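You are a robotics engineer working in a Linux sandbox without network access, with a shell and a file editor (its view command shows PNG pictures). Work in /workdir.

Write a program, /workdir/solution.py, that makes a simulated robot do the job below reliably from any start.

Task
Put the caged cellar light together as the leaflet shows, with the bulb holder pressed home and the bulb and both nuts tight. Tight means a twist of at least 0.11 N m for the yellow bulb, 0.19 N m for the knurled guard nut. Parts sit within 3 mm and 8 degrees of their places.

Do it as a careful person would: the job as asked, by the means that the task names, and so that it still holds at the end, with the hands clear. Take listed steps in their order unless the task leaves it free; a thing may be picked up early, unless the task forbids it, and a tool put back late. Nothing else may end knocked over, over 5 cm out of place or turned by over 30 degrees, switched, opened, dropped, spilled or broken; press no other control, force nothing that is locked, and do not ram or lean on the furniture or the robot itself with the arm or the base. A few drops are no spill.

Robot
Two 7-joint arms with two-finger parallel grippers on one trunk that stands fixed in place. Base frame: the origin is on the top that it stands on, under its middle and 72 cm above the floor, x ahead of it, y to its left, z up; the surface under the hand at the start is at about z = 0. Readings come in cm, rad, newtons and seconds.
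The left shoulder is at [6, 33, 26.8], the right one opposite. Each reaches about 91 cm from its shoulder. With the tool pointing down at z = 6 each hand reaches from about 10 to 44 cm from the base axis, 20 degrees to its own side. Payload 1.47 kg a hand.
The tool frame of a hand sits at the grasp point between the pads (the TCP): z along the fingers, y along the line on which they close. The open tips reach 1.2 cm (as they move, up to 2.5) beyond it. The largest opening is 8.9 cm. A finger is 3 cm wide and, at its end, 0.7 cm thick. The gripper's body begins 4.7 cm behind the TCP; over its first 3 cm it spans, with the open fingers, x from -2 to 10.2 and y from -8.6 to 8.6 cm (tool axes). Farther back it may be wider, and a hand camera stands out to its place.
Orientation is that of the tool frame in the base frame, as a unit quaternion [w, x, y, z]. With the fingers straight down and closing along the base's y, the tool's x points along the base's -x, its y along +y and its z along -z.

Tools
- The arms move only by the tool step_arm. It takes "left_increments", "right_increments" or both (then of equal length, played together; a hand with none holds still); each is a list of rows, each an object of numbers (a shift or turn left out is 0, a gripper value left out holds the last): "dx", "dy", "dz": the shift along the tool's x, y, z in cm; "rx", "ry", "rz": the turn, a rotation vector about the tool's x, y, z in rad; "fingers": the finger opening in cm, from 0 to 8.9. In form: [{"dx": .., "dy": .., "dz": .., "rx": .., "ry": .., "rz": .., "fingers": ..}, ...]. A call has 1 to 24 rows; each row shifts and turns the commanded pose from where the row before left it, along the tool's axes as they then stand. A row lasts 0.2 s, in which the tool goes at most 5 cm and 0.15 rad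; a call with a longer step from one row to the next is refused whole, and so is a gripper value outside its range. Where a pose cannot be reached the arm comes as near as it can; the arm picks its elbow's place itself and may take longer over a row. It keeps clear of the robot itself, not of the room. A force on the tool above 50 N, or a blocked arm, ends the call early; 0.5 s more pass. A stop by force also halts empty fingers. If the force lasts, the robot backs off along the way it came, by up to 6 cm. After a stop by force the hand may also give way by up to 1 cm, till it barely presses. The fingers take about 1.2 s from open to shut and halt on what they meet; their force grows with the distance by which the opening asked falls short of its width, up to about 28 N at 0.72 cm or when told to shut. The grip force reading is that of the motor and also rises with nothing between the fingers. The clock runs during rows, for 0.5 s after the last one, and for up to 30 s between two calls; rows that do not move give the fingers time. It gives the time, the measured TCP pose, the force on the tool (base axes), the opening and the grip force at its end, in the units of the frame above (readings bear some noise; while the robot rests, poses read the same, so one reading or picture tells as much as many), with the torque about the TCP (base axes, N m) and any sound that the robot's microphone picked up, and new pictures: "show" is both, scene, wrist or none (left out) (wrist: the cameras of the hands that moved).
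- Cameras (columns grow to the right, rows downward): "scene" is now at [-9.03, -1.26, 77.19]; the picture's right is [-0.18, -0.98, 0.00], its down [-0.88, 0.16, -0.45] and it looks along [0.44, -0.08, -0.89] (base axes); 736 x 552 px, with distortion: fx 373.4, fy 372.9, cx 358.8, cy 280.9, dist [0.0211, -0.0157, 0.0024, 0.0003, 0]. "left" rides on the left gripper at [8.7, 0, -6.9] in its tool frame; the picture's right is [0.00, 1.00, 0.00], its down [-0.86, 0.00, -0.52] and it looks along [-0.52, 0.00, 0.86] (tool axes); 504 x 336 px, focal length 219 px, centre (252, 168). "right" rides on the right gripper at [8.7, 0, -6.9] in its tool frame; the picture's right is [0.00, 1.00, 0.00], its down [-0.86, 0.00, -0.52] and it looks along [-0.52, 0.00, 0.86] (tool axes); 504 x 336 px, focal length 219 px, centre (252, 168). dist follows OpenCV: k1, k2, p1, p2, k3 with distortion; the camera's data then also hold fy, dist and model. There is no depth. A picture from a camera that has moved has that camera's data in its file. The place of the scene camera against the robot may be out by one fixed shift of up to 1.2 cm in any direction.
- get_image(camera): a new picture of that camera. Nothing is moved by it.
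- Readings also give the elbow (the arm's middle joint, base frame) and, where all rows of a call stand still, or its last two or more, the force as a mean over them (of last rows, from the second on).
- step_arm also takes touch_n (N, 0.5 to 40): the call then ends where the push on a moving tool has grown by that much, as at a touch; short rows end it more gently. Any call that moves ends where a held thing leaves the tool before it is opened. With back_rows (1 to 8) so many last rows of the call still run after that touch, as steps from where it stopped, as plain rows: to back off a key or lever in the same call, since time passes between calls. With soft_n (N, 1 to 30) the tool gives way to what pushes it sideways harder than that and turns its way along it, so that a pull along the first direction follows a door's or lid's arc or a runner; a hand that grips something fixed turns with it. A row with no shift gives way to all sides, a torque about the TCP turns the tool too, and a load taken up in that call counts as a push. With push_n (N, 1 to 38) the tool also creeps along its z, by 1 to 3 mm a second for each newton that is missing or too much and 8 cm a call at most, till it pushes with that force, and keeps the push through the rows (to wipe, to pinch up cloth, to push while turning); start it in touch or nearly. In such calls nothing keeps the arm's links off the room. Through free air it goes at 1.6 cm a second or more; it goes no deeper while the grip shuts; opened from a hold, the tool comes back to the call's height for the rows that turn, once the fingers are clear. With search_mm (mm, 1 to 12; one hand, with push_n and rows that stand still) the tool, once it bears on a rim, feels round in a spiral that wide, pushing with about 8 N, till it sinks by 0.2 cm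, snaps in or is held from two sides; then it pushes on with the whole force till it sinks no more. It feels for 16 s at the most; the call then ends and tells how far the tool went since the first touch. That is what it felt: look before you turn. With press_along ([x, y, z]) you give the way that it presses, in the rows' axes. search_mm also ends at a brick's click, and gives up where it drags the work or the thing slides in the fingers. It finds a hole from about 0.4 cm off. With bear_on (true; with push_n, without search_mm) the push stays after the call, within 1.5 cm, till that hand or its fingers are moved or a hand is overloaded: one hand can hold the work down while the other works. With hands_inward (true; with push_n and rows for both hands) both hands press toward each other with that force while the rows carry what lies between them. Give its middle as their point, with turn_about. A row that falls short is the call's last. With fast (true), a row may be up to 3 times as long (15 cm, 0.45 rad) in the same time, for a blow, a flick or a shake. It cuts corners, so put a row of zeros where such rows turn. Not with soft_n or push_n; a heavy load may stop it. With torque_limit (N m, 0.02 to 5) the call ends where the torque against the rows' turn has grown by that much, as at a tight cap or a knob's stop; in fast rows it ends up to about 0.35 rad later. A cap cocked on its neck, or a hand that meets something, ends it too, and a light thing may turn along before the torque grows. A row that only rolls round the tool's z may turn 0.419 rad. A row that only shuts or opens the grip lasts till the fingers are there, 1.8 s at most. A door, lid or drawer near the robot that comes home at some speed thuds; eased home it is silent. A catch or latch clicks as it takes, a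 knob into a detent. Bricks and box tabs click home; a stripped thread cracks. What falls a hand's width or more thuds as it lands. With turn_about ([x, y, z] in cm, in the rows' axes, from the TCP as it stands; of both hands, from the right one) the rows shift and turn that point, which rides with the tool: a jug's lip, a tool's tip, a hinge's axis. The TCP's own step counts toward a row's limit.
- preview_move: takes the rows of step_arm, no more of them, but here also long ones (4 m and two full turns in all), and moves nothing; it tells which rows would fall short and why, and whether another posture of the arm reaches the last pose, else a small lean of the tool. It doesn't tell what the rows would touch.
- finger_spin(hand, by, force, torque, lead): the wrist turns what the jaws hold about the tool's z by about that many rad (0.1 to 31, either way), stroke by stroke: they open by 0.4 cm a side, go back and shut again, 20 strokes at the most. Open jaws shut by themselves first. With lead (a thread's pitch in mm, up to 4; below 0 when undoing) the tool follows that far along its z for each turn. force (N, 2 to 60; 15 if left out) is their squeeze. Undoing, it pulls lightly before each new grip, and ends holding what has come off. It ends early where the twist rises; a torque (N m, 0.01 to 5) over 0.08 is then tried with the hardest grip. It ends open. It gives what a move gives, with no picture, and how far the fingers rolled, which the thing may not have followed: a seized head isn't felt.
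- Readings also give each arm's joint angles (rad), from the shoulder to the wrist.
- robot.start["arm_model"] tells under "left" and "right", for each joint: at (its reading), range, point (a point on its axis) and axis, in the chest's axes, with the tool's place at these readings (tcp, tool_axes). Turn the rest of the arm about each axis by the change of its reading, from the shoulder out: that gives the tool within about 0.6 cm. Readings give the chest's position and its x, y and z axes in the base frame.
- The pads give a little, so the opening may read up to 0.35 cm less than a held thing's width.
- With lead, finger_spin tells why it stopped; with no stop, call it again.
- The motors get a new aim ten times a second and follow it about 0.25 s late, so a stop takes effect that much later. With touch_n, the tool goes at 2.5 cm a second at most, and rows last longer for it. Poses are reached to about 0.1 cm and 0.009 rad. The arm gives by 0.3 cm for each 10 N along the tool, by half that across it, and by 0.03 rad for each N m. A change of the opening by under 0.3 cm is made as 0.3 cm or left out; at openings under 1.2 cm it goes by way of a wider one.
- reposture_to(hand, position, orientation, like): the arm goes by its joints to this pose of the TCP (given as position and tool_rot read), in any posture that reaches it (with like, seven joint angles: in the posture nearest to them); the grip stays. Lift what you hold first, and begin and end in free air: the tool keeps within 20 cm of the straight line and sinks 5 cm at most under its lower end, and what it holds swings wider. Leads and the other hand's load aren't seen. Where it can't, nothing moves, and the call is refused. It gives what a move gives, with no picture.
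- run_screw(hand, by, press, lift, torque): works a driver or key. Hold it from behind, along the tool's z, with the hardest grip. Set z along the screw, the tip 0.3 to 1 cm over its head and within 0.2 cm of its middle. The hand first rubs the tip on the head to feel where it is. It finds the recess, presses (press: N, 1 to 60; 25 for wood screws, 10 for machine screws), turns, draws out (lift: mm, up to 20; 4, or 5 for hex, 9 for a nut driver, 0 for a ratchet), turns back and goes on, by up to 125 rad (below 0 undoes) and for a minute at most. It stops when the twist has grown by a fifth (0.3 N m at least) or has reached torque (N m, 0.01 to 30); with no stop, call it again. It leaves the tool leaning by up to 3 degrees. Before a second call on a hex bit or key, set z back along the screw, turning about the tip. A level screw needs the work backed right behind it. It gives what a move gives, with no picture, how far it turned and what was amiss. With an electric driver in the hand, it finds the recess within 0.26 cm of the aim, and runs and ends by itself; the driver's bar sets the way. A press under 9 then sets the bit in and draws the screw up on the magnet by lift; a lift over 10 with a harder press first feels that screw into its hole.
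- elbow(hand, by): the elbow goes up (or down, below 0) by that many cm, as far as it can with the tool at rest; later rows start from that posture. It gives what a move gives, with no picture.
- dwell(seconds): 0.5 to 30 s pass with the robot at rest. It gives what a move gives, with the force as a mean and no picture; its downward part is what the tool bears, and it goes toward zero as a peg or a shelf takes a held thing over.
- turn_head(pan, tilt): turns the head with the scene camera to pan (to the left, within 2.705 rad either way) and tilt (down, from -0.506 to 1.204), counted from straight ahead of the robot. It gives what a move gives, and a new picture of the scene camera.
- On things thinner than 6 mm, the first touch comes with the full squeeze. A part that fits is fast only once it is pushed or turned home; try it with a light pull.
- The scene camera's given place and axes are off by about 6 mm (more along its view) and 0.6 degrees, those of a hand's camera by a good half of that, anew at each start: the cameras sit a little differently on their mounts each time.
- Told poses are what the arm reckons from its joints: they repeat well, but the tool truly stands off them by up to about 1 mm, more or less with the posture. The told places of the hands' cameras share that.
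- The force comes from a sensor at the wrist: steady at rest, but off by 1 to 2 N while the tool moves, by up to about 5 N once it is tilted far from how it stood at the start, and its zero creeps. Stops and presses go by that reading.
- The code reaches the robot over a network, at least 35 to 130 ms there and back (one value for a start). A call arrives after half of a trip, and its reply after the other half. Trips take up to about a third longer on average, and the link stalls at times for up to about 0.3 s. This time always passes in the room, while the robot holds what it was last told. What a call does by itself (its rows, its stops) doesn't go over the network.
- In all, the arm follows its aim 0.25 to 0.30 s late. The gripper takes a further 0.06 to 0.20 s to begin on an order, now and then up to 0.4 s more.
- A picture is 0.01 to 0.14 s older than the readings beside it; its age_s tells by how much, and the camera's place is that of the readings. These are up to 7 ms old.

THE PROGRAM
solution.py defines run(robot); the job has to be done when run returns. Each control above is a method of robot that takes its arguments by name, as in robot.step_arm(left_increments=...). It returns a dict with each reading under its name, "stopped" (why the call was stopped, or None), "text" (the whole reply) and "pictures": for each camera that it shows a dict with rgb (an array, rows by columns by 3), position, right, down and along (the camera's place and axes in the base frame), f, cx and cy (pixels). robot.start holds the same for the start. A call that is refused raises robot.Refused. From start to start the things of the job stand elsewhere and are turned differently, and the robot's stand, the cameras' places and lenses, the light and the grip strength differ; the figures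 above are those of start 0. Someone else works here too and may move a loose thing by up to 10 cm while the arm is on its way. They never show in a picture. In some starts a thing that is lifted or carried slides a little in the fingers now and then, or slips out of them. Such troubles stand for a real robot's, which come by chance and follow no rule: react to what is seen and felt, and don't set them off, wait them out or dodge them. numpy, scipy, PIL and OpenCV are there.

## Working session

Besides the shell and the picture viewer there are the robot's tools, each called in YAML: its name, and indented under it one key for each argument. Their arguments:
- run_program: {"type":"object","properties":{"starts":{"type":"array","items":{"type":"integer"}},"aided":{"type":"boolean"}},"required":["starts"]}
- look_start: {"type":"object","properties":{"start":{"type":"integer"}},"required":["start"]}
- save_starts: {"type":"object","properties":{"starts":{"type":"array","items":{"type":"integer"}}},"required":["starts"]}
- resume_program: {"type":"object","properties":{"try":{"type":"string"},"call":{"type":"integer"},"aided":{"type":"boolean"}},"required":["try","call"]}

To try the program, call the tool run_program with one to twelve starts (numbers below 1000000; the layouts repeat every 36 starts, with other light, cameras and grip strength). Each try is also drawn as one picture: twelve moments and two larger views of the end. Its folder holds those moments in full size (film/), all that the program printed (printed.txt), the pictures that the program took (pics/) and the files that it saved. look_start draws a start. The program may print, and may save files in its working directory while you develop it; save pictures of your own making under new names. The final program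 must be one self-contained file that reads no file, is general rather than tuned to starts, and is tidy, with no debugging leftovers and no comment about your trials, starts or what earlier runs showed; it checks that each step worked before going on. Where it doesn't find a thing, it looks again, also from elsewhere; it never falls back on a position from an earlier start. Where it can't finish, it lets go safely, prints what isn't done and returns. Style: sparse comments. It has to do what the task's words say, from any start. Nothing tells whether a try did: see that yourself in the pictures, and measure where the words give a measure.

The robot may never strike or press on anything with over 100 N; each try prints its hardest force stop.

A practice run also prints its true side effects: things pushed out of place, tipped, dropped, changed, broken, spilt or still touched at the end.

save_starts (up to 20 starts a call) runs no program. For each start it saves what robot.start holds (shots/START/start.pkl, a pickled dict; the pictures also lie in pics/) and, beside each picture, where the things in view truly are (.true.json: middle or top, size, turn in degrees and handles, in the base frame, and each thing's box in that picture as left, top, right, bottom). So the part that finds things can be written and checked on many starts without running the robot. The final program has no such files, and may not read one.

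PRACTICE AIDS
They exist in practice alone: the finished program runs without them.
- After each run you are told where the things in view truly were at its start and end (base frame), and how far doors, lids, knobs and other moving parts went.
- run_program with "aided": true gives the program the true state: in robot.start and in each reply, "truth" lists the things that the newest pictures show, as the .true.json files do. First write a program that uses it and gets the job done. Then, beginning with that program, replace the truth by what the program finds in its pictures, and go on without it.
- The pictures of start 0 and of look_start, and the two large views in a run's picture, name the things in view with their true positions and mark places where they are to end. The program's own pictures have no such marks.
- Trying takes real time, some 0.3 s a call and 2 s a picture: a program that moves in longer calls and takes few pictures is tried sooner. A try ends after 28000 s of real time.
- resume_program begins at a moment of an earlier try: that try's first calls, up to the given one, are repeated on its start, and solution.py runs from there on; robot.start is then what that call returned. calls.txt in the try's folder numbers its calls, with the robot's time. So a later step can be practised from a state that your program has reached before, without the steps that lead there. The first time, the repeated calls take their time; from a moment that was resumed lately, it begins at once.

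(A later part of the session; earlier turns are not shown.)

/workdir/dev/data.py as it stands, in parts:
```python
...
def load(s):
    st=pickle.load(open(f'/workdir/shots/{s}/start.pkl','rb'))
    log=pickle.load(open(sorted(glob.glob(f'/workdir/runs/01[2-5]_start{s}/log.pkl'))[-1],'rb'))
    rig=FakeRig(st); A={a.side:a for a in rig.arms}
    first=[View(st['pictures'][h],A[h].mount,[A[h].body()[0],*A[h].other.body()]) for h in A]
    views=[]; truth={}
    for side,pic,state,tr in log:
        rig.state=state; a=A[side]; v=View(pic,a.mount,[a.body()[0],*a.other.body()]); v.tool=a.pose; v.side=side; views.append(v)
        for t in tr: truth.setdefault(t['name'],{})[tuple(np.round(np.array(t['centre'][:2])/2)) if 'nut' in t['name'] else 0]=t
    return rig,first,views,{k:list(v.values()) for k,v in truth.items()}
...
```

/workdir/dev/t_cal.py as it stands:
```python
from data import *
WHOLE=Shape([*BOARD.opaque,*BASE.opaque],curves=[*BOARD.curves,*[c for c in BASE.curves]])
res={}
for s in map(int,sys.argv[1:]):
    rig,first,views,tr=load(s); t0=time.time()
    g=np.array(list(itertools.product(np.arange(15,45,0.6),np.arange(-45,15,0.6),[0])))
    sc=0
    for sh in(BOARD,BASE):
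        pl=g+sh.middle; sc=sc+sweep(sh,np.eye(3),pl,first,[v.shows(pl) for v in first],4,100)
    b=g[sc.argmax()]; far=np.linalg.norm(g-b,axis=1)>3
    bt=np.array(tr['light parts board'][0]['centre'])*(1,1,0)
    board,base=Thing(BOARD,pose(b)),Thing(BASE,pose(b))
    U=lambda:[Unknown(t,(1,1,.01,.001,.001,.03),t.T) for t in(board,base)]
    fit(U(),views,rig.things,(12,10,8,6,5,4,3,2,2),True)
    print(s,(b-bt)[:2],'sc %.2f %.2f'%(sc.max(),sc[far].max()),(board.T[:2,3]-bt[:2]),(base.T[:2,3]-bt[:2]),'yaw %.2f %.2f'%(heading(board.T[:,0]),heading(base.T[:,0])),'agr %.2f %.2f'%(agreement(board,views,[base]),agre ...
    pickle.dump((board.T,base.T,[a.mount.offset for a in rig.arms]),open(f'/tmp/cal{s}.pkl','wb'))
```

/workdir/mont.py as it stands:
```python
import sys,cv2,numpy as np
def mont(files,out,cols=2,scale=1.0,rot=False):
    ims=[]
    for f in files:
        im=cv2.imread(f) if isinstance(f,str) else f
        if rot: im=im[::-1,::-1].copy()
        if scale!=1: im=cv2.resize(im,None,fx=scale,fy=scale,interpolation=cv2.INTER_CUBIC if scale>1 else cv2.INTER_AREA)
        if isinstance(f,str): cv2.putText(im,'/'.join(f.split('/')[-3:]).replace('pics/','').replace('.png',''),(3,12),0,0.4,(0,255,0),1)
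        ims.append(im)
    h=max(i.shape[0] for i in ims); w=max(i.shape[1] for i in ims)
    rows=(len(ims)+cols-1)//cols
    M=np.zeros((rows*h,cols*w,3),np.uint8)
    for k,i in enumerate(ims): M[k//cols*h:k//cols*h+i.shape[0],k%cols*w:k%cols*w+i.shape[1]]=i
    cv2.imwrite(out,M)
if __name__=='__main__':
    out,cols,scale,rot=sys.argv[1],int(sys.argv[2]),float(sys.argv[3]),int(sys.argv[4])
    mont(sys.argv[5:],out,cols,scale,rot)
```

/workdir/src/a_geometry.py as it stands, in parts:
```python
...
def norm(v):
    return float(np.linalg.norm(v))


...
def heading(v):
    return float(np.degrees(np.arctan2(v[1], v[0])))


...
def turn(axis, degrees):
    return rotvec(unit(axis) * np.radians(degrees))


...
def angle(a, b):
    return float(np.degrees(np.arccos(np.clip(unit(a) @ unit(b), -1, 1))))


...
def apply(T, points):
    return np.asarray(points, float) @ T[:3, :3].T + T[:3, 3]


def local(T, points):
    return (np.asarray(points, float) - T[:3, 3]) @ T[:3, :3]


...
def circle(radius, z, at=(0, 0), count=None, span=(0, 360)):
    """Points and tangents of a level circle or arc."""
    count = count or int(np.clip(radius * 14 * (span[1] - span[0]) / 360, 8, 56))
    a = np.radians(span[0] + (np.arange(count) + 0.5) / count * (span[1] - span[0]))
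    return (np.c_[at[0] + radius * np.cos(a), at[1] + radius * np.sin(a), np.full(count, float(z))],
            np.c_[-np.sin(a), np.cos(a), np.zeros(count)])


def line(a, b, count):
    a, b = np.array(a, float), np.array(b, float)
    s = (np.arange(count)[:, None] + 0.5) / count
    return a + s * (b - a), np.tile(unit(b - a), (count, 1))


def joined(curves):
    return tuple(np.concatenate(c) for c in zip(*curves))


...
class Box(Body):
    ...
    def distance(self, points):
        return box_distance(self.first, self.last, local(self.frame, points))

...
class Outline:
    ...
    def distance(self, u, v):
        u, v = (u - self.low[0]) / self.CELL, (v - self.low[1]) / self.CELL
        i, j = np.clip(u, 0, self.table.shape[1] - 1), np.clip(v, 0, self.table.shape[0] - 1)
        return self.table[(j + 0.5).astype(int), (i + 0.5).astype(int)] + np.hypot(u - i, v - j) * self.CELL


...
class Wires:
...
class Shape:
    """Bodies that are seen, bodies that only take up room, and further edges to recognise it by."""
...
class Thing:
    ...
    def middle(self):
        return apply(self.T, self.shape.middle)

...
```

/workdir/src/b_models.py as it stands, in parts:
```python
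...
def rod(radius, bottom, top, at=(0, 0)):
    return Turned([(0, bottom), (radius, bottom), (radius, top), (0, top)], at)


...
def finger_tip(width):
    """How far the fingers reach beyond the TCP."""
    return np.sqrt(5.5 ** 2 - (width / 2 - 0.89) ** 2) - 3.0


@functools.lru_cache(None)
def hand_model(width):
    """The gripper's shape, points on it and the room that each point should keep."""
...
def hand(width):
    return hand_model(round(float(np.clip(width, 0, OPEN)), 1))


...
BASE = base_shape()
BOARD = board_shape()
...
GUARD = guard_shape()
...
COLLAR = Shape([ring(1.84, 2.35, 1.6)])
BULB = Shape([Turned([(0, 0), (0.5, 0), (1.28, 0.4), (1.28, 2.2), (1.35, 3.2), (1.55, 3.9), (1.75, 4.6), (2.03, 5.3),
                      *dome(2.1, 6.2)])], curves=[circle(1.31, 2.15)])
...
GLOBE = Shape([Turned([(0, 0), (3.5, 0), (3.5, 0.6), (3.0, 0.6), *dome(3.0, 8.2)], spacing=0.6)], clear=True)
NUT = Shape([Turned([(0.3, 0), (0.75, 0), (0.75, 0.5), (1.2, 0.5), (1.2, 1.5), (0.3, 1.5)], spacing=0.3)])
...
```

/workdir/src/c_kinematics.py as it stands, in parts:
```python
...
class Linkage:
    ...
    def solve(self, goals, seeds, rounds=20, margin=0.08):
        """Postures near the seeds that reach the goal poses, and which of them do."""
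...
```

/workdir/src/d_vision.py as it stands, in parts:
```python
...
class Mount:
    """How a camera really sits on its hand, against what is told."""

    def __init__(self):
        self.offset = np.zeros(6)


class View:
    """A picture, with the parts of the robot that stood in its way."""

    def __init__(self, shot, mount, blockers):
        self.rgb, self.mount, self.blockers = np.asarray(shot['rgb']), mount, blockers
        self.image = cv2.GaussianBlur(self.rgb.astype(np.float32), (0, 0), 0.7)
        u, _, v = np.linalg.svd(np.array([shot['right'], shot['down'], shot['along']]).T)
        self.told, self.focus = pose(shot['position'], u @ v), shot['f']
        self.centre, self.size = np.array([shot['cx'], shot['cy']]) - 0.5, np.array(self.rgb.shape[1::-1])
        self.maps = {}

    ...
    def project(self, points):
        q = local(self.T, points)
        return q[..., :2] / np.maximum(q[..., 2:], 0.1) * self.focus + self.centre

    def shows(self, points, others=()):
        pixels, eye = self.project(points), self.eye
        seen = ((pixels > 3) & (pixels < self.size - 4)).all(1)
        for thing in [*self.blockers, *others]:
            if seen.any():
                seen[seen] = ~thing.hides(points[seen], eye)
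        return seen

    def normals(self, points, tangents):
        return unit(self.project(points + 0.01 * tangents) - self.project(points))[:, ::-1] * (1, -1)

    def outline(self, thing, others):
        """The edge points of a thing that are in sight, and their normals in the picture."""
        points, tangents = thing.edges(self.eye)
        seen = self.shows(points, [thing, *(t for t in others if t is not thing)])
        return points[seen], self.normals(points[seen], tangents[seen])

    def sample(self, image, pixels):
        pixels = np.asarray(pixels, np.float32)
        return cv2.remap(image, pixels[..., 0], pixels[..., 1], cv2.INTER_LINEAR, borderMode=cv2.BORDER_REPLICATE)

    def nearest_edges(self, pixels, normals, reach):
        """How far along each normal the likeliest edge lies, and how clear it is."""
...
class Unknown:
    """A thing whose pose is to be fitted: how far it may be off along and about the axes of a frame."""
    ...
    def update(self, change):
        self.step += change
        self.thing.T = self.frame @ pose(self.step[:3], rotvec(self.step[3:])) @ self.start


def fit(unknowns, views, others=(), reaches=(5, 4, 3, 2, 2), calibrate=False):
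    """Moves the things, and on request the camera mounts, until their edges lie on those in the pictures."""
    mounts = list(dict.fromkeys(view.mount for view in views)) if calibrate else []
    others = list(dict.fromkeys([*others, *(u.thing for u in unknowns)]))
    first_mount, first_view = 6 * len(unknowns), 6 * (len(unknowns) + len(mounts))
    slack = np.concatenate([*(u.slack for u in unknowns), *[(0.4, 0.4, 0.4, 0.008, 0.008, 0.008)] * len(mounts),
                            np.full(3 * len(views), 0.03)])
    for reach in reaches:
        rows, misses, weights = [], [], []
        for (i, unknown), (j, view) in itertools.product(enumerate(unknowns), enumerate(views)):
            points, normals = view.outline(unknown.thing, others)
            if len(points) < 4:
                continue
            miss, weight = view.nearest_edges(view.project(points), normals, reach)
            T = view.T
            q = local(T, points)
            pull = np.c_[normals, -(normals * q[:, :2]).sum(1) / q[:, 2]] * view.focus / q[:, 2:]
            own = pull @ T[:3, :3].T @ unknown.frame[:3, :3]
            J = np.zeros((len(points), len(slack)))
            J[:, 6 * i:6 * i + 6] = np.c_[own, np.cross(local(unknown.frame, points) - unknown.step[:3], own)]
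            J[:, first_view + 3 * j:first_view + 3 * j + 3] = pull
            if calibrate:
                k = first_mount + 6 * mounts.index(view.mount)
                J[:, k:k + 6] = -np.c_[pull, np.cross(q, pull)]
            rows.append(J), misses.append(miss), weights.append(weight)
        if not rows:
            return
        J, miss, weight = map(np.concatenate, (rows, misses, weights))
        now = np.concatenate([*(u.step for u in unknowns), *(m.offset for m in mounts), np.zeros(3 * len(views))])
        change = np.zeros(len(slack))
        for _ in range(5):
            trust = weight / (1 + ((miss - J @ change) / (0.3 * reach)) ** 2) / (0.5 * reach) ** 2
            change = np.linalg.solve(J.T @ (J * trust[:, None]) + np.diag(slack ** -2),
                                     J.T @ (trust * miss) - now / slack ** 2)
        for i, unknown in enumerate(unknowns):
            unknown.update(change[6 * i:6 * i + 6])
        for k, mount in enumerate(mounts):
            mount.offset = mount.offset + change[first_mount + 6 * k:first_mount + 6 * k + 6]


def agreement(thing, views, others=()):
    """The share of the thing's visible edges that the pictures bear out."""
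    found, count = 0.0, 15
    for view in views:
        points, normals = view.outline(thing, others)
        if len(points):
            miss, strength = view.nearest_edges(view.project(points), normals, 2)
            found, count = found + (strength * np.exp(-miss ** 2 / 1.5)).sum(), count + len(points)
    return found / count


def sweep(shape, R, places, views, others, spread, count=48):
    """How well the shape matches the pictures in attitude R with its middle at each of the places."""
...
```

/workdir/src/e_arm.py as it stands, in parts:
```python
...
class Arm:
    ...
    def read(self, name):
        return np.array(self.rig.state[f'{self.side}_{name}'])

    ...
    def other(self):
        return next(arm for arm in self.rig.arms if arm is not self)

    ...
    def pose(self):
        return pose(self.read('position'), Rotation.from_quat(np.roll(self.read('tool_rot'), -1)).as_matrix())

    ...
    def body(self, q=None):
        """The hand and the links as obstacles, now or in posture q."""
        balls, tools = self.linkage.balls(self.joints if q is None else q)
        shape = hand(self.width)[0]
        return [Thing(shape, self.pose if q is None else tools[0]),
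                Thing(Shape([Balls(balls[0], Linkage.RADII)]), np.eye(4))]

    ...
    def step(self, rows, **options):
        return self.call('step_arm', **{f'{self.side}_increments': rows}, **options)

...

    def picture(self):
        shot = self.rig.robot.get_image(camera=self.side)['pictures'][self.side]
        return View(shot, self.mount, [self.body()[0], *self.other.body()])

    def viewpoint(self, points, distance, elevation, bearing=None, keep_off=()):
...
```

```bash
cd /workdir/dev; python3 t_cal.py $(seq 6 35) | cut -c1-80 | awk 'NR%1==0' | paste - - | cut -c1-170; cat > /tmp/t.py <<'E'
import sys; sys.path.insert(0,'/workdir/dev')
from data import *
# mean finger picture over starts, warped to the nominal camera via the plane y=+4.435
acc=0;n=0
for s in range(36):
    rig,first,views,tr=load(s); cal=pickle.load(open(f'/tmp/cal{s}.pkl','rb'))
    for a,o in zip(rig.arms,cal[2]): a.mount.offset=o
    for v in views[::2]:
        xs,zs=np.meshgrid(np.arange(-3,3.01,1/70),np.arange(-6,2.5,1/70))
        ims=[]
        for sg in(1,-1):
            P=np.dstack([xs,np.full(xs.shape,sg*4.435),zs]); ims.append(v.sample(v.rgb.astype(np.float32),v.project(apply(v.tool,P))))
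        acc=acc+np.hstack(ims); n+=1
im=np.clip(acc/n*1.9,0,255).astype(np.uint8)[...,::-1].copy()
W=im.shape[1]//2
for k in(0,1):
    for x in range(-3,4):
        for z in range(-6,3): cv2.circle(im,(int(k*W+(x+3)*70),int((z+6)*70)),2,(0,255,0),-1)
cv2.imwrite('/tmp/m.png',im)
E
python3 /tmp/t.py
```

```text
6 [ 12.8 -18.4] sc 0.29 0.28 [ 12.54 -17.32] [ 12.09 -18.71] yaw 0.20 -1.38 agr 	7 [-0.  -0.4] sc 0.50 0.31 [-0.03 -0.04] [-0.04 -0.02] yaw -0.10 -0.11 agr 0.61 
8 [0.8 0. ] sc 0.49 0.31 [0.13 0.07] [0.13 0.11] yaw 0.06 0.01 agr 0.63 0.54 [ 0	9 [-0.   0.2] sc 0.55 0.31 [ 0.12 -0.05] [ 0.1  -0.02] yaw 0.05 0.03 agr 0.67 0.
10 [12.8 19.8] sc 0.24 0.20 [12.5  19.57] [12.8  20.56] yaw -0.31 -0.15 agr 0.14	11 [-0.  -0.4] sc 0.59 0.34 [ 0.13 -0.03] [ 0.13 -0.01] yaw 0.03 0.04 agr 0.67 0
12 [0.8 0. ] sc 0.39 0.31 [-0.03  0.05] [-0.02  0.07] yaw 0.04 0.04 agr 0.64 0.5	13 [-0.   0.2] sc 0.48 0.36 [ 0.16 -0.  ] [ 0.16 -0.01] yaw -0.01 0.01 agr 0.64 
14 [ 0.2 -0.6] sc 0.39 0.25 [-0.02 -0.1 ] [-0.02 -0.04] yaw 0.16 0.07 agr 0.70 0	15 [-0.   0.2] sc 0.53 0.32 [ 0.11 -0.16] [ 0.09 -0.14] yaw -0.04 -0.05 agr 0.69
16 [12.2 19.2] sc 0.33 0.25 [11.92 18.28] [12.21 19.23] yaw 0.13 -2.20 agr 0.17 	17 [  4.8 -26.2] sc 0.26 0.25 [  5.65 -26.46] [  4.74 -25.57] yaw 0.85 -0.25 agr
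18 [-0.   0.2] sc 0.62 0.34 [ 0.11 -0.01] [0.09 0.03] yaw 0.04 0.09 agr 0.66 0.5	19 [12.6 25.4] sc 0.31 0.28 [12.57 24.74] [13.1 25.8] yaw -0.92 0.07 agr 0.20 0.
20 [-0.   0.2] sc 0.52 0.30 [-0.01  0.1 ] [-0.03  0.11] yaw 0.13 0.15 agr 0.66 0	21 [-0.  -0.4] sc 0.62 0.41 [ 0.09 -0.13] [ 0.08 -0.09] yaw 0.03 -0.00 agr 0.73 
22 [0.2 0. ] sc 0.49 0.32 [-0.09 -0.01] [-0.1   0.02] yaw 0.04 -0.02 agr 0.71 0.	23 [-0.  -0.4] sc 0.40 0.30 [ 0.03 -0.03] [0.01 0.01] yaw -0.05 -0.05 agr 0.70 0
24 [0.2 0. ] sc 0.55 0.37 [ 0.12 -0.15] [ 0.11 -0.1 ] yaw 0.10 0.02 agr 0.64 0.5	25 [-0.   0.2] sc 0.76 0.47 [-0.01 -0.07] [-0.02 -0.05] yaw 0.01 0.02 agr 0.67 0
26 [0.2 0. ] sc 0.50 0.28 [0.   0.13] [0.01 0.12] yaw 0.06 0.03 agr 0.65 0.51 [ 	27 [-0.  0.] sc 0.68 0.41 [-0.01 -0.06] [-0.02 -0.01] yaw 0.02 0.03 agr 0.64 0.5
28 [ 0.2 -0.6] sc 0.49 0.29 [ 0.03 -0.12] [ 0.03 -0.09] yaw -0.01 -0.02 agr 0.68	29 [ 13.2 -13.6] sc 0.23 0.22 [ 12.79 -12.65] [ 13.16 -13.33] yaw 0.52 2.21 agr 
30 [0.6 0.2] sc 0.52 0.34 [0.08 0.03] [0.07 0.06] yaw 0.20 0.17 agr 0.71 0.61 [ 	31 [-0.  -0.2] sc 0.38 0.33 [ 0.04 -0.04] [ 0.04 -0.02] yaw 0.06 0.03 agr 0.69 0
32 [-0.  -0.4] sc 0.51 0.25 [ 0.12 -0.02] [0.12 0.  ] yaw 0.04 0.14 agr 0.65 0.5	33 [13.2 30.4] sc 0.28 0.27 [13.46 30.21] [12.84 30.79] yaw -0.95 0.11 agr 0.15 
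34 [-0.   0.4] sc 0.51 0.31 [0.04 0.05] [0.04 0.08] yaw 0.08 0.03 agr 0.68 0.56 	35 [12.6 -3.6] sc 0.27 0.26 [12.51 -3.2 ] [13.32 -4.11] yaw 0.27 1.17 agr 0.29 0
```

View /tmp/m.png

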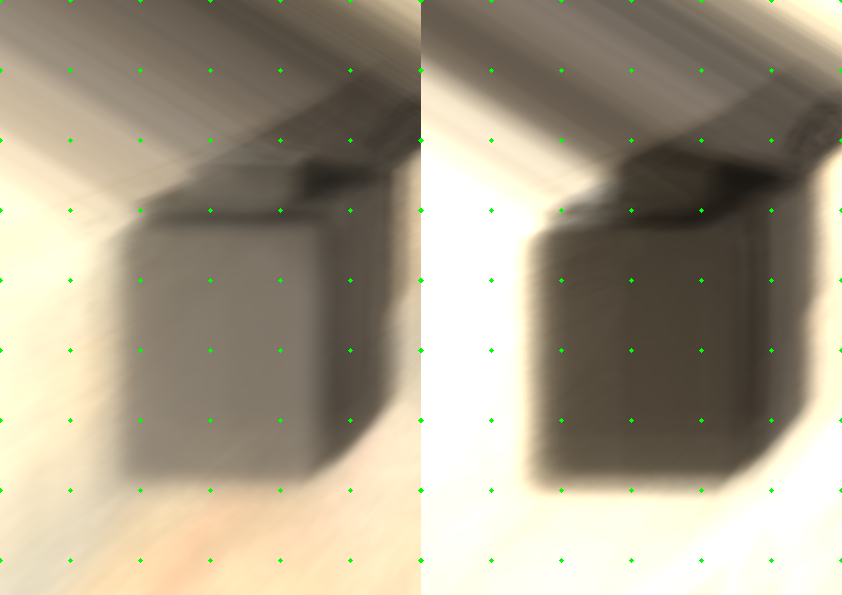

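```bash
cd /workdir/dev; sed -i 's/\[v.shows(pl) for v in first\]/[np.ones(len(pl),bool) for v in first]/' t_cal.py; python3 t_cal.py $(seq 0 35) | cut -c1-42 | paste - - - | cut -c1-170
cat > /tmp/t.py <<'E'
import sys; sys.path.insert(0,'/workdir/dev')
from data import *
h=4.435
segs={'far':((-1.4,h,-2.3),(-1.4,h,0.4),X),'tip':((-1.0,h,0.95),(1.0,h,0.95),Z),'near':((1.45,h,-2.3),(1.45,h,0.4),X),'outer':((1.4,h+0.55,-2.6),(1.4,h+0.55,-0.6),Y),'top':((-.8,h,-2.8),(0.8,h,-2.8),Z)}
R={k:[] for k in segs}
for s in range(36):
    rig,first,views,tr=load(s); cal=pickle.load(open(f'/tmp/cal{s}.pkl','rb'))
    for a,o in zip(rig.arms,cal[2]): a.mount.offset=o
    for side in('left','right'):
      for k,(a,b,d) in segs.items():
        row=[]
        for sg in(1,-1):
            E=[];W=[]
            for v in views:
                if v.side!=side: continue
                P,t=line(np.array(a)*(1,sg,1),np.array(b)*(1,sg,1),10); P=apply(v.tool,P); t=t@v.tool[:3,:3].T
                n=v.normals(P,t); m,w=v.nearest_edges(v.project(P),n,4)
                g=((v.project(P+0.01*(v.tool[:3,:3]@(d*(1,sg,1))))-v.project(P))*n).sum(1)/0.01
                E+=list((m/g)[w>0.3]); W+=list(w)
            row+=[np.median(E) if E else np.nan,np.mean(W)]
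        R[k].append(row)
for k,r in R.items():
    r=np.array(r); print(k,'mean',np.nanmean(r,0),'sd',np.nanstd(r,0)[::2],'sd of sum/diff',np.nanstd((r[:,0]+r[:,2])/2).round(3),np.nanstd((r[:,0]-r[:,2])/2).round(3))
E
python3 /tmp/t.py
```

```text
0 [-0.  -0.2] sc 0.50 0.31 [-0.06 -0.04] [	1 [-0.  -0.4] sc 0.48 0.31 [ 0.1  -0.04] [	2 [-0.  -0.4] sc 0.39 0.25 [-0.11 -0.12] [
3 [ 0.6 -0.6] sc 0.54 0.41 [0.15 0.01] [0.	4 [-0.  0.] sc 0.43 0.30 [0.   0.04] [0.  	5 [-0.   0.2] sc 0.43 0.28 [-0.03 -0.05] [
6 [-0.4  0.2] sc 0.29 0.29 [-0.06  0.06] [	7 [-0.  -0.4] sc 0.42 0.28 [-0.03 -0.04] [	8 [0.2 0. ] sc 0.50 0.31 [0.12 0.07] [0.13
9 [-0.   0.2] sc 0.44 0.29 [ 0.12 -0.05] [	10 [11.6 -3.6] sc 0.20 0.20 [11.95 -3.33] 	11 [-0.  -0.4] sc 0.59 0.34 [ 0.13 -0.03] 
12 [0.2 0. ] sc 0.32 0.28 [-0.03  0.05] [-	13 [-0.   0.2] sc 0.46 0.36 [ 0.16 -0.  ] 	14 [ 0.2 -0.6] sc 0.30 0.25 [-0.02 -0.1 ] 
15 [-0.   0.2] sc 0.53 0.32 [ 0.11 -0.16] 	16 [12.2 19.2] sc 0.24 0.20 [11.92 18.28] 	17 [-0.   0.2] sc 0.29 0.23 [ 0.05 -0.02] 
18 [-0.   0.2] sc 0.62 0.34 [ 0.11 -0.01] 	19 [-0.  -0.4] sc 0.34 0.28 [-0.12 -0.11] 	20 [-0.   0.2] sc 0.45 0.30 [-0.01  0.1 ] 
21 [ 0.6 -0.4] sc 0.49 0.33 [ 0.09 -0.13] 	22 [-0.4  0. ] sc 0.48 0.32 [-0.09 -0.01] 	23 [0.6 0.2] sc 0.37 0.28 [ 0.03 -0.02] [0
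24 [0.2 0. ] sc 0.55 0.37 [ 0.12 -0.15] [ 	25 [-0.   0.2] sc 0.76 0.47 [-0.01 -0.07] 	26 [0.2 0. ] sc 0.40 0.27 [0.   0.13] [0.0
27 [-0.  0.] sc 0.68 0.41 [-0.01 -0.06] [-	28 [ 0.2 -0.6] sc 0.38 0.27 [ 0.03 -0.12] 	29 [ 13.2 -13.6] sc 0.23 0.22 [ 12.79 -12.
30 [0.6 0.2] sc 0.42 0.34 [0.08 0.03] [0.0	31 [-0.  -0.2] sc 0.36 0.31 [ 0.04 -0.04] 	32 [-0.  -0.4] sc 0.35 0.25 [ 0.12 -0.02] 
33 [-0.   0.4] sc 0.26 0.21 [-0.21 -0.01] 	34 [-0.   0.4] sc 0.41 0.31 [0.04 0.05] [0	35 [-0.  -0.6] sc 0.28 0.27 [-0.06 -0.09] 
far mean [-0.01  0.74 -0.01  0.85] sd [0.18 0.13] sd of sum/diff 0.083 0.132
tip mean [-0.01  0.77 -0.01  0.74] sd [0.12 0.14] sd of sum/diff 0.068 0.108
near mean [0.09 0.63 0.06 0.62] sd [0.11 0.09] sd of sum/diff 0.059 0.081
outer mean [-0.07  0.36 -0.09  0.36] sd [0.12 0.11] sd of sum/diff 0.083 0.074
top mean [-0.01  0.59 -0.01  0.53] sd [0.05 0.06] sd of sum/diff 0.033 0.038
```

```bash
cd /workdir; python3 - <<'E'
s=open('src/d_vision.py').read()
a=s.index('def fit('); b=s.index('def agreement')
s=s[:a]+'''def fit(unknowns, views, others=(), reaches=(5, 4, 3, 2, 2), calibrate=False):
    """Moves the things, and on request the camera mounts, until their edges lie on those in the pictures."""
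    mounts = list(dict.fromkeys(view.mount for view in views)) if calibrate else []
    others = list(dict.fromkeys([*others, *(u.thing for u in unknowns)]))
    first_mount, first_view = 6 * len(unknowns), 6 * (len(unknowns) + len(mounts))
    slack = np.concatenate([*(u.slack for u in unknowns), *[Mount.SLACK] * len(mounts), np.full(3 * len(views), 0.03)])
    for reach in reaches:
        rows, misses, weights = [], [], []
        for (i, unknown), (j, view) in itertools.product(enumerate(unknowns + [None] * calibrate), enumerate(views)):
            points, normals = view.outline(unknown.thing, others) if unknown else view.pad_outline()
            if len(points) < 4:
                continue
            miss, weight = view.nearest_edges(view.project(points), normals, reach)
            T = view.T
            q = local(T, points)
            pull = np.c_[normals, -(normals * q[:, :2]).sum(1) / q[:, 2]] * view.focus / q[:, 2:]
            J = np.zeros((len(points), len(slack)))
            if unknown:
                own = pull @ T[:3, :3].T @ unknown.frame[:3, :3]
                J[:, 6 * i:6 * i + 6] = np.c_[own, np.cross(local(unknown.frame, points) - unknown.step[:3], own)]
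                J[:, first_view + 3 * j:first_view + 3 * j + 3] = pull
            if calibrate:
                k = first_mount + 6 * mounts.index(view.mount)
                J[:, k:k + 6] = -np.c_[pull, np.cross(q, pull)]
            rows.append(J), misses.append(miss), weights.append(weight)
        if not rows:
            return
        J, miss, weight = map(np.concatenate, (rows, misses, weights))
        now = np.concatenate([*(u.step for u in unknowns), *(m.offset for m in mounts), np.zeros(3 * len(views))])
        change = np.zeros(len(slack))
        for _ in range(5):
            trust = weight / (1 + ((miss - J @ change) / (0.3 * reach)) ** 2) / (0.5 * reach) ** 2
            change = np.linalg.solve(J.T @ (J * trust[:, None]) + np.diag(slack ** -2),
                                     J.T @ (trust * miss) - now / slack ** 2)
        for i, unknown in enumerate(unknowns):
            unknown.update(change[6 * i:6 * i + 6])
        for k, mount in enumerate(mounts):
            mount.offset = mount.offset + change[first_mount + 6 * k:first_mount + 6 * k + 6]


'''+s[b:]
s=s.replace('''against what is told."""
''','''against what is told."""
    SLACK = 0.35, 0.35, 0.7, 0.006, 0.006, 0.006
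''')
s=s.replace('''    def __init__(self, shot, mount, blockers):
        self.rgb, self.mount, self.blockers = np.asarray(shot['rgb']), mount, blockers
''','''    def __init__(self, shot, mount, tool, width, blockers):
        self.rgb, self.mount, self.tool, self.width = np.asarray(shot['rgb']), mount, tool, width
        self.blockers = [Thing(hand(width)[0], tool), *blockers]
''')
s=s.replace('''    def sample(self''','''    def pad_outline(self):
        points, tangents = pad_edges(self.width)
        points = apply(self.tool, points)
        return points, self.normals(points, tangents @ self.tool[:3, :3].T)

    def sample(self''')
open('src/d_vision.py','w').write(s)
s=open('src/b_models.py').read()
s=s.replace('''@functools.lru_cache(None)
def hand_model''','''def pad_edges(width):
    far, near, end, root = -1.41, 1.52, finger_tip(width) - 0.265, finger_tip(width) - 4.015
    sides = [((far, root + 0.5), (far, end - 0.5)), ((near, root + 0.5), (near, end - 0.5)),
             ((-1, end), (1, end)), ((-0.8, root), (0.8, root))]
    return joined([line((a[0], y, a[1]), (b[0], y, b[1]), 6) for a, b in sides for y in (width / 2, -width / 2)])


@functools.lru_cache(None)
def hand_model''')
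open('src/b_models.py','w').write(s)
s=open('src/e_arm.py').read()
s=s.replace("return View(shot, self.mount, [self.body()[0], *self.other.body()])","return self.view(shot)")
s=s.replace('''    def picture(self):
        shot = self.rig.robot.get_image(camera=self.side)['pictures'][self.side]
        return self.view(shot)
''','''    def view(self, reply):
        return View(reply['pictures'][self.side], self.mount, self.pose, self.width, self.other.body())

    def picture(self):
        return self.view(self.rig.robot.get_image(camera=self.side))
''')
open('src/e_arm.py','w').write(s)
s=open('dev/data.py').read()
s=s.replace("View(st['pictures'][h],A[h].mount,[A[h].body()[0],*A[h].other.body()])","A[h].view(st)").replace("v=View(pic,a.mount,[a.body()[0],*a.other.body()]); v.tool=a.pose;","v=a.view({'pictures':{side:pic}});")
open('dev/data.py','w').write(s)
E
cat > dev/t_cal.py <<'E'
from data import *
E=[]
for s in range(36):
    rig,first,views,tr=load(s); t0=time.time()
    bt=np.array(tr['light parts board'][0]['centre'])*(1,1,0)
    b=bt+np.random.default_rng(s).normal(0,0.4,3)*(1,1,0)
    board,base=Thing(BOARD,pose(b)),Thing(BASE,pose(b))
    U=lambda:[Unknown(t,(1,1,.01,.001,.001,.03),t.T) for t in(board,base)]
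    fit(U(),views,rig.things,(14,12,10,8,6,5,4,3,2,2),True)
    pad=[]
    for side in('left','right'):
        m=[]
        for v in views:
            if v.side==side: P,n=v.pad_outline(); a,w=v.nearest_edges(v.project(P),n,3); m.append(np.where(w>.3,a,np.nan))
        pad.append(np.nanmedian(np.array(m).reshape(4,8,6).transpose(1,0,2).reshape(8,-1),1))
    E.append(np.r_[board.T[:2,3]-bt[:2],base.T[:2,3]-bt[:2],heading(board.T[:,0]),heading(base.T[:,0]),agreement(board,views,[base]),agreement(base,views,[board]),pad[0],pad[1],*[np.r_[a.mount.offset[:3],np.degrees(a.mount.offset[3:])] for a in rig.arms]])
    pickle.dump((board.T,base.T,[a.mount.offset for a in rig.arms]),open(f'/tmp/cal{s}.pkl','wb'))
E=np.array(E); np.set_printoptions(precision=3)
for a,b in((0,8),(8,16),(16,24),(24,36)): print(np.nanmean(E,0)[a:b],np.nanstd(E,0)[a:b],sep='\n'); print()
print(np.abs(E[:,:6]).max(0),E[:,6:8].min(0))
E
cd dev; python3 t_cal.py
```

```text
[ 0.026 -0.034  0.021 -0.001  0.048  0.028  0.66   0.564]
[0.078 0.059 0.071 0.056 0.058 0.066 0.034 0.035]

[-0.051 -0.053 -0.231 -0.004 -0.17   0.18   0.151 -0.099]
[0.389 0.337 0.481 0.39  0.366 0.338 0.385 0.469]

[ 0.174  0.058  0.027  0.008 -0.015 -0.01   0.254 -0.369]
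[0.51  0.351 0.414 0.523 0.32  0.373 0.691 0.566]

[ 0.026 -0.063 -0.153 -0.031  0.047 -0.027  0.032  0.081 -0.095  0.114  0.045 -0.052]
[0.198 0.142 0.41  0.205 0.213 0.196 0.219 0.167 0.495 0.215 0.227 0.23 ]

[0.195 0.138 0.179 0.123 0.208 0.253] [0.587 0.487]
```

```bash
cd /workdir/dev; cat > t_find.py <<'E'
from data import *
CAGE=Shape([rod(1.1,11.4,13)],GUARD.bodies[2:],[circle(3.13,.4,count=30)],[Wires([circle(3.55,z,count=24) for z in(4,8.1)],0.13)])
KINDS={'copper collar':(COLLAR,[(0,1),(15,6),(30,12)],0.5,3),'yellow bulb':(BULB,[(72,24),(83,24),(96,24)],0.6,4),'glass globe':(GLOBE,[(0,1),(11,8),(93,30)],0.7,4),
'wire guard':(CAGE,[(0,1),(8,6),(15,12)],0.6,3),'knurled guard nut':(NUT,[(0,1),(30,8),(55,8),(90,12),(180,1)],0.35,2)}
def terrain(things,xy):
    h=np.zeros(len(xy))
    for z in(1.2,1.85,3.2,4.2,5.5):
        p=np.c_[xy,np.full(len(xy),z-0.1)]
        h[np.min([t.distance(p,0.5) for t in things],0)<0]=z
    return h
def search(name,views,board,base,others,top=6):
    shape,st,grid,spread=KINDS[name]; b=board.T[:3,3]
    xs,ys=np.arange(-26,26,grid),np.arange(-37,37,grid)
    xy=np.array(np.meshgrid(xs,ys,indexing='ij')).reshape(2,-1).T+b[:2]
    H=terrain([board,base],xy).reshape(len(xs),len(ys)).astype(np.float32); Hp=np.pad(H,30)
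    pl=np.c_[xy,H.ravel()+min(shape.middle[2],3)]
    sights=[v.shows(pl,others) for v in views]
    S=[];Ts=[]
    for tilt,n in st:
        for k in range(n):
            R=turn(Z,360*k/n)@turn(Y,tilt); p=(shape.skin-shape.middle)@R.T
            cells={}
            for (i,j),z in zip(np.round(p[:,:2]/grid).astype(int)+30,p[:,2]):
                if z<p[:,2].min()+3.5: cells[i,j]=min(cells.get((i,j),99),z)
            z=np.max([Hp[i:i+len(xs),j:j+len(ys)]-z for (i,j),z in cells.items()],0).ravel()
            S.append(sweep(shape,R,np.c_[xy,z],views,sights,spread)); Ts.append((R,z))
    S=np.array(S); best=S.max(0); out=[]
    for _ in range(top):
        i=best.argmax(); near=np.linalg.norm(xy-xy[i],axis=1); sub=np.flatnonzero(near<1.0); res=[]
        for a in np.argsort(-S[:,sub].max(1))[:3]:
            j=sub[S[a,sub].argmax()]; R,z=Ts[a]; t=Thing(shape,pose(np.r_[xy[j],z[j]]-R@shape.middle,R))
            fit([Unknown(t,(1,1,.5,.3,.3,.3))],views,others,(spread+1,spread,3,2,2))
            res.append((agreement(t,views,others),best[i],t))
        out.append(max(res,key=lambda r:r[0])); best[near<2.5]=-9
    return out
if __name__=='__main__':
  for s in map(int,sys.argv[1:]):
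    rig,first,views,tr=load(s); cal=pickle.load(open(f'/tmp/cal{s}.pkl','rb'))
    for a,o in zip(rig.arms,cal[2]): a.mount.offset=o
    board,base=Thing(BOARD,cal[0]),Thing(BASE,cal[1]); others=rig.things+[board,base]+[a.linkage.column for a in rig.arms]
    save={}
    for name in KINDS:
        t0=time.time(); out=search(name,views,board,base,others); txt=[]; save[name]=[]
        for k,(agr,sw,t) in enumerate(out):
            c=apply(t.T,(0,0,6.5)) if 'wire' in name else t.middle
            e=min(((norm(c-u['centre']),u['tilt']) for u in tr[name])); good=e[0]<1
            save[name].append((good,agr,sw,t.T))
            if good: txt.append('#%d ok %.2f/%.2f e%.2f t%d/%d'%(k,agr,sw,e[0],angle(t.axis,Z),e[1]))
        bad=max([(g[1],g[2]) for g in save[name] if not g[0]],default=(0,0))
        print(s,name[-6:],' '.join(txt),'| bad %.2f/%.2f'%bad,'%.0fs'%(time.time()-t0),flush=True)
    pickle.dump(save,open(f'/tmp/found{s}.pkl','wb'))
E
export OMP_NUM_THREADS=1 OPENBLAS_NUM_THREADS=1; python3 t_find.py 0 1 2 > /tmp/a.txt & python3 t_find.py 3 4 5 > /tmp/b.txt; wait; cat /tmp/a.txt /tmp/b.txt
```

```text
0 collar #0 ok 0.61/0.43 e0.07 t20/21 | bad 0.42/0.29 9s
0 w bulb #0 ok 0.50/0.36 e0.12 t81/83 | bad 0.27/0.30 24s
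0  globe #5 ok 0.29/0.31 e0.13 t92/93 | bad 0.37/0.39 11s
0  guard #0 ok 0.43/0.31 e0.30 t4/0 | bad 0.18/0.24 8s
0 rd nut #0 ok 0.59/0.36 e0.19 t3/0 | bad 0.39/0.29 16s
1 collar #0 ok 0.58/0.44 e0.09 t19/21 | bad 0.35/0.35 8s
1 w bulb #0 ok 0.57/0.40 e0.27 t82/83 | bad 0.33/0.31 23s
1  globe  | bad 0.32/0.41 11s
1  guard #0 ok 0.40/0.30 e0.34 t3/0 | bad 0.22/0.18 7s
1 rd nut #0 ok 0.60/0.43 e0.10 t2/0 #1 ok 0.59/0.37 e0.14 t1/0 | bad 0.42/0.32 14s
2 collar #0 ok 0.61/0.50 e0.13 t14/15 | bad 0.35/0.41 9s
2 w bulb #0 ok 0.53/0.40 e0.06 t81/82 | bad 0.26/0.29 23s
2  globe #5 ok 0.39/0.34 e0.21 t0/0 | bad 0.35/0.38 11s
2  guard #0 ok 0.41/0.33 e0.24 t9/9 | bad 0.21/0.19 8s
2 rd nut #0 ok 0.59/0.39 e0.15 t2/0 #1 ok 0.64/0.38 e0.19 t2/0 | bad 0.44/0.32 14s
3 collar #0 ok 0.63/0.49 e0.10 t1/0 | bad 0.39/0.39 9s
3 w bulb #0 ok 0.53/0.38 e0.29 t81/82 | bad 0.27/0.29 24s
3  globe  | bad 0.39/0.41 12s
3  guard #0 ok 0.43/0.36 e0.17 t0/0 | bad 0.23/0.18 9s
3 rd nut #0 ok 0.63/0.42 e0.14 t2/0 #1 ok 0.64/0.39 e0.27 t3/0 | bad 0.51/0.29 16s
4 collar #0 ok 0.49/0.42 e0.10 t18/18 | bad 0.32/0.38 9s
4 w bulb #0 ok 0.48/0.38 e0.16 t81/82 | bad 0.32/0.31 24s
4  globe  | bad 0.30/0.44 12s
4  guard #0 ok 0.37/0.29 e0.26 t0/0 | bad 0.19/0.18 8s
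4 rd nut #0 ok 0.55/0.39 e0.03 t4/0 #2 ok 0.30/0.28 e0.08 t61/55 | bad 0.38/0.30 15s
5 collar #0 ok 0.48/0.41 e0.10 t26/24 | bad 0.36/0.37 8s
5 w bulb #0 ok 0.44/0.37 e0.14 t81/82 | bad 0.28/0.28 23s
5  globe  | bad 0.30/0.35 11s
5  guard #0 ok 0.36/0.27 e0.37 t4/0 | bad 0.16/0.21 8s
5 rd nut #0 ok 0.57/0.41 e0.11 t2/0 | bad 0.39/0.30 14s
```

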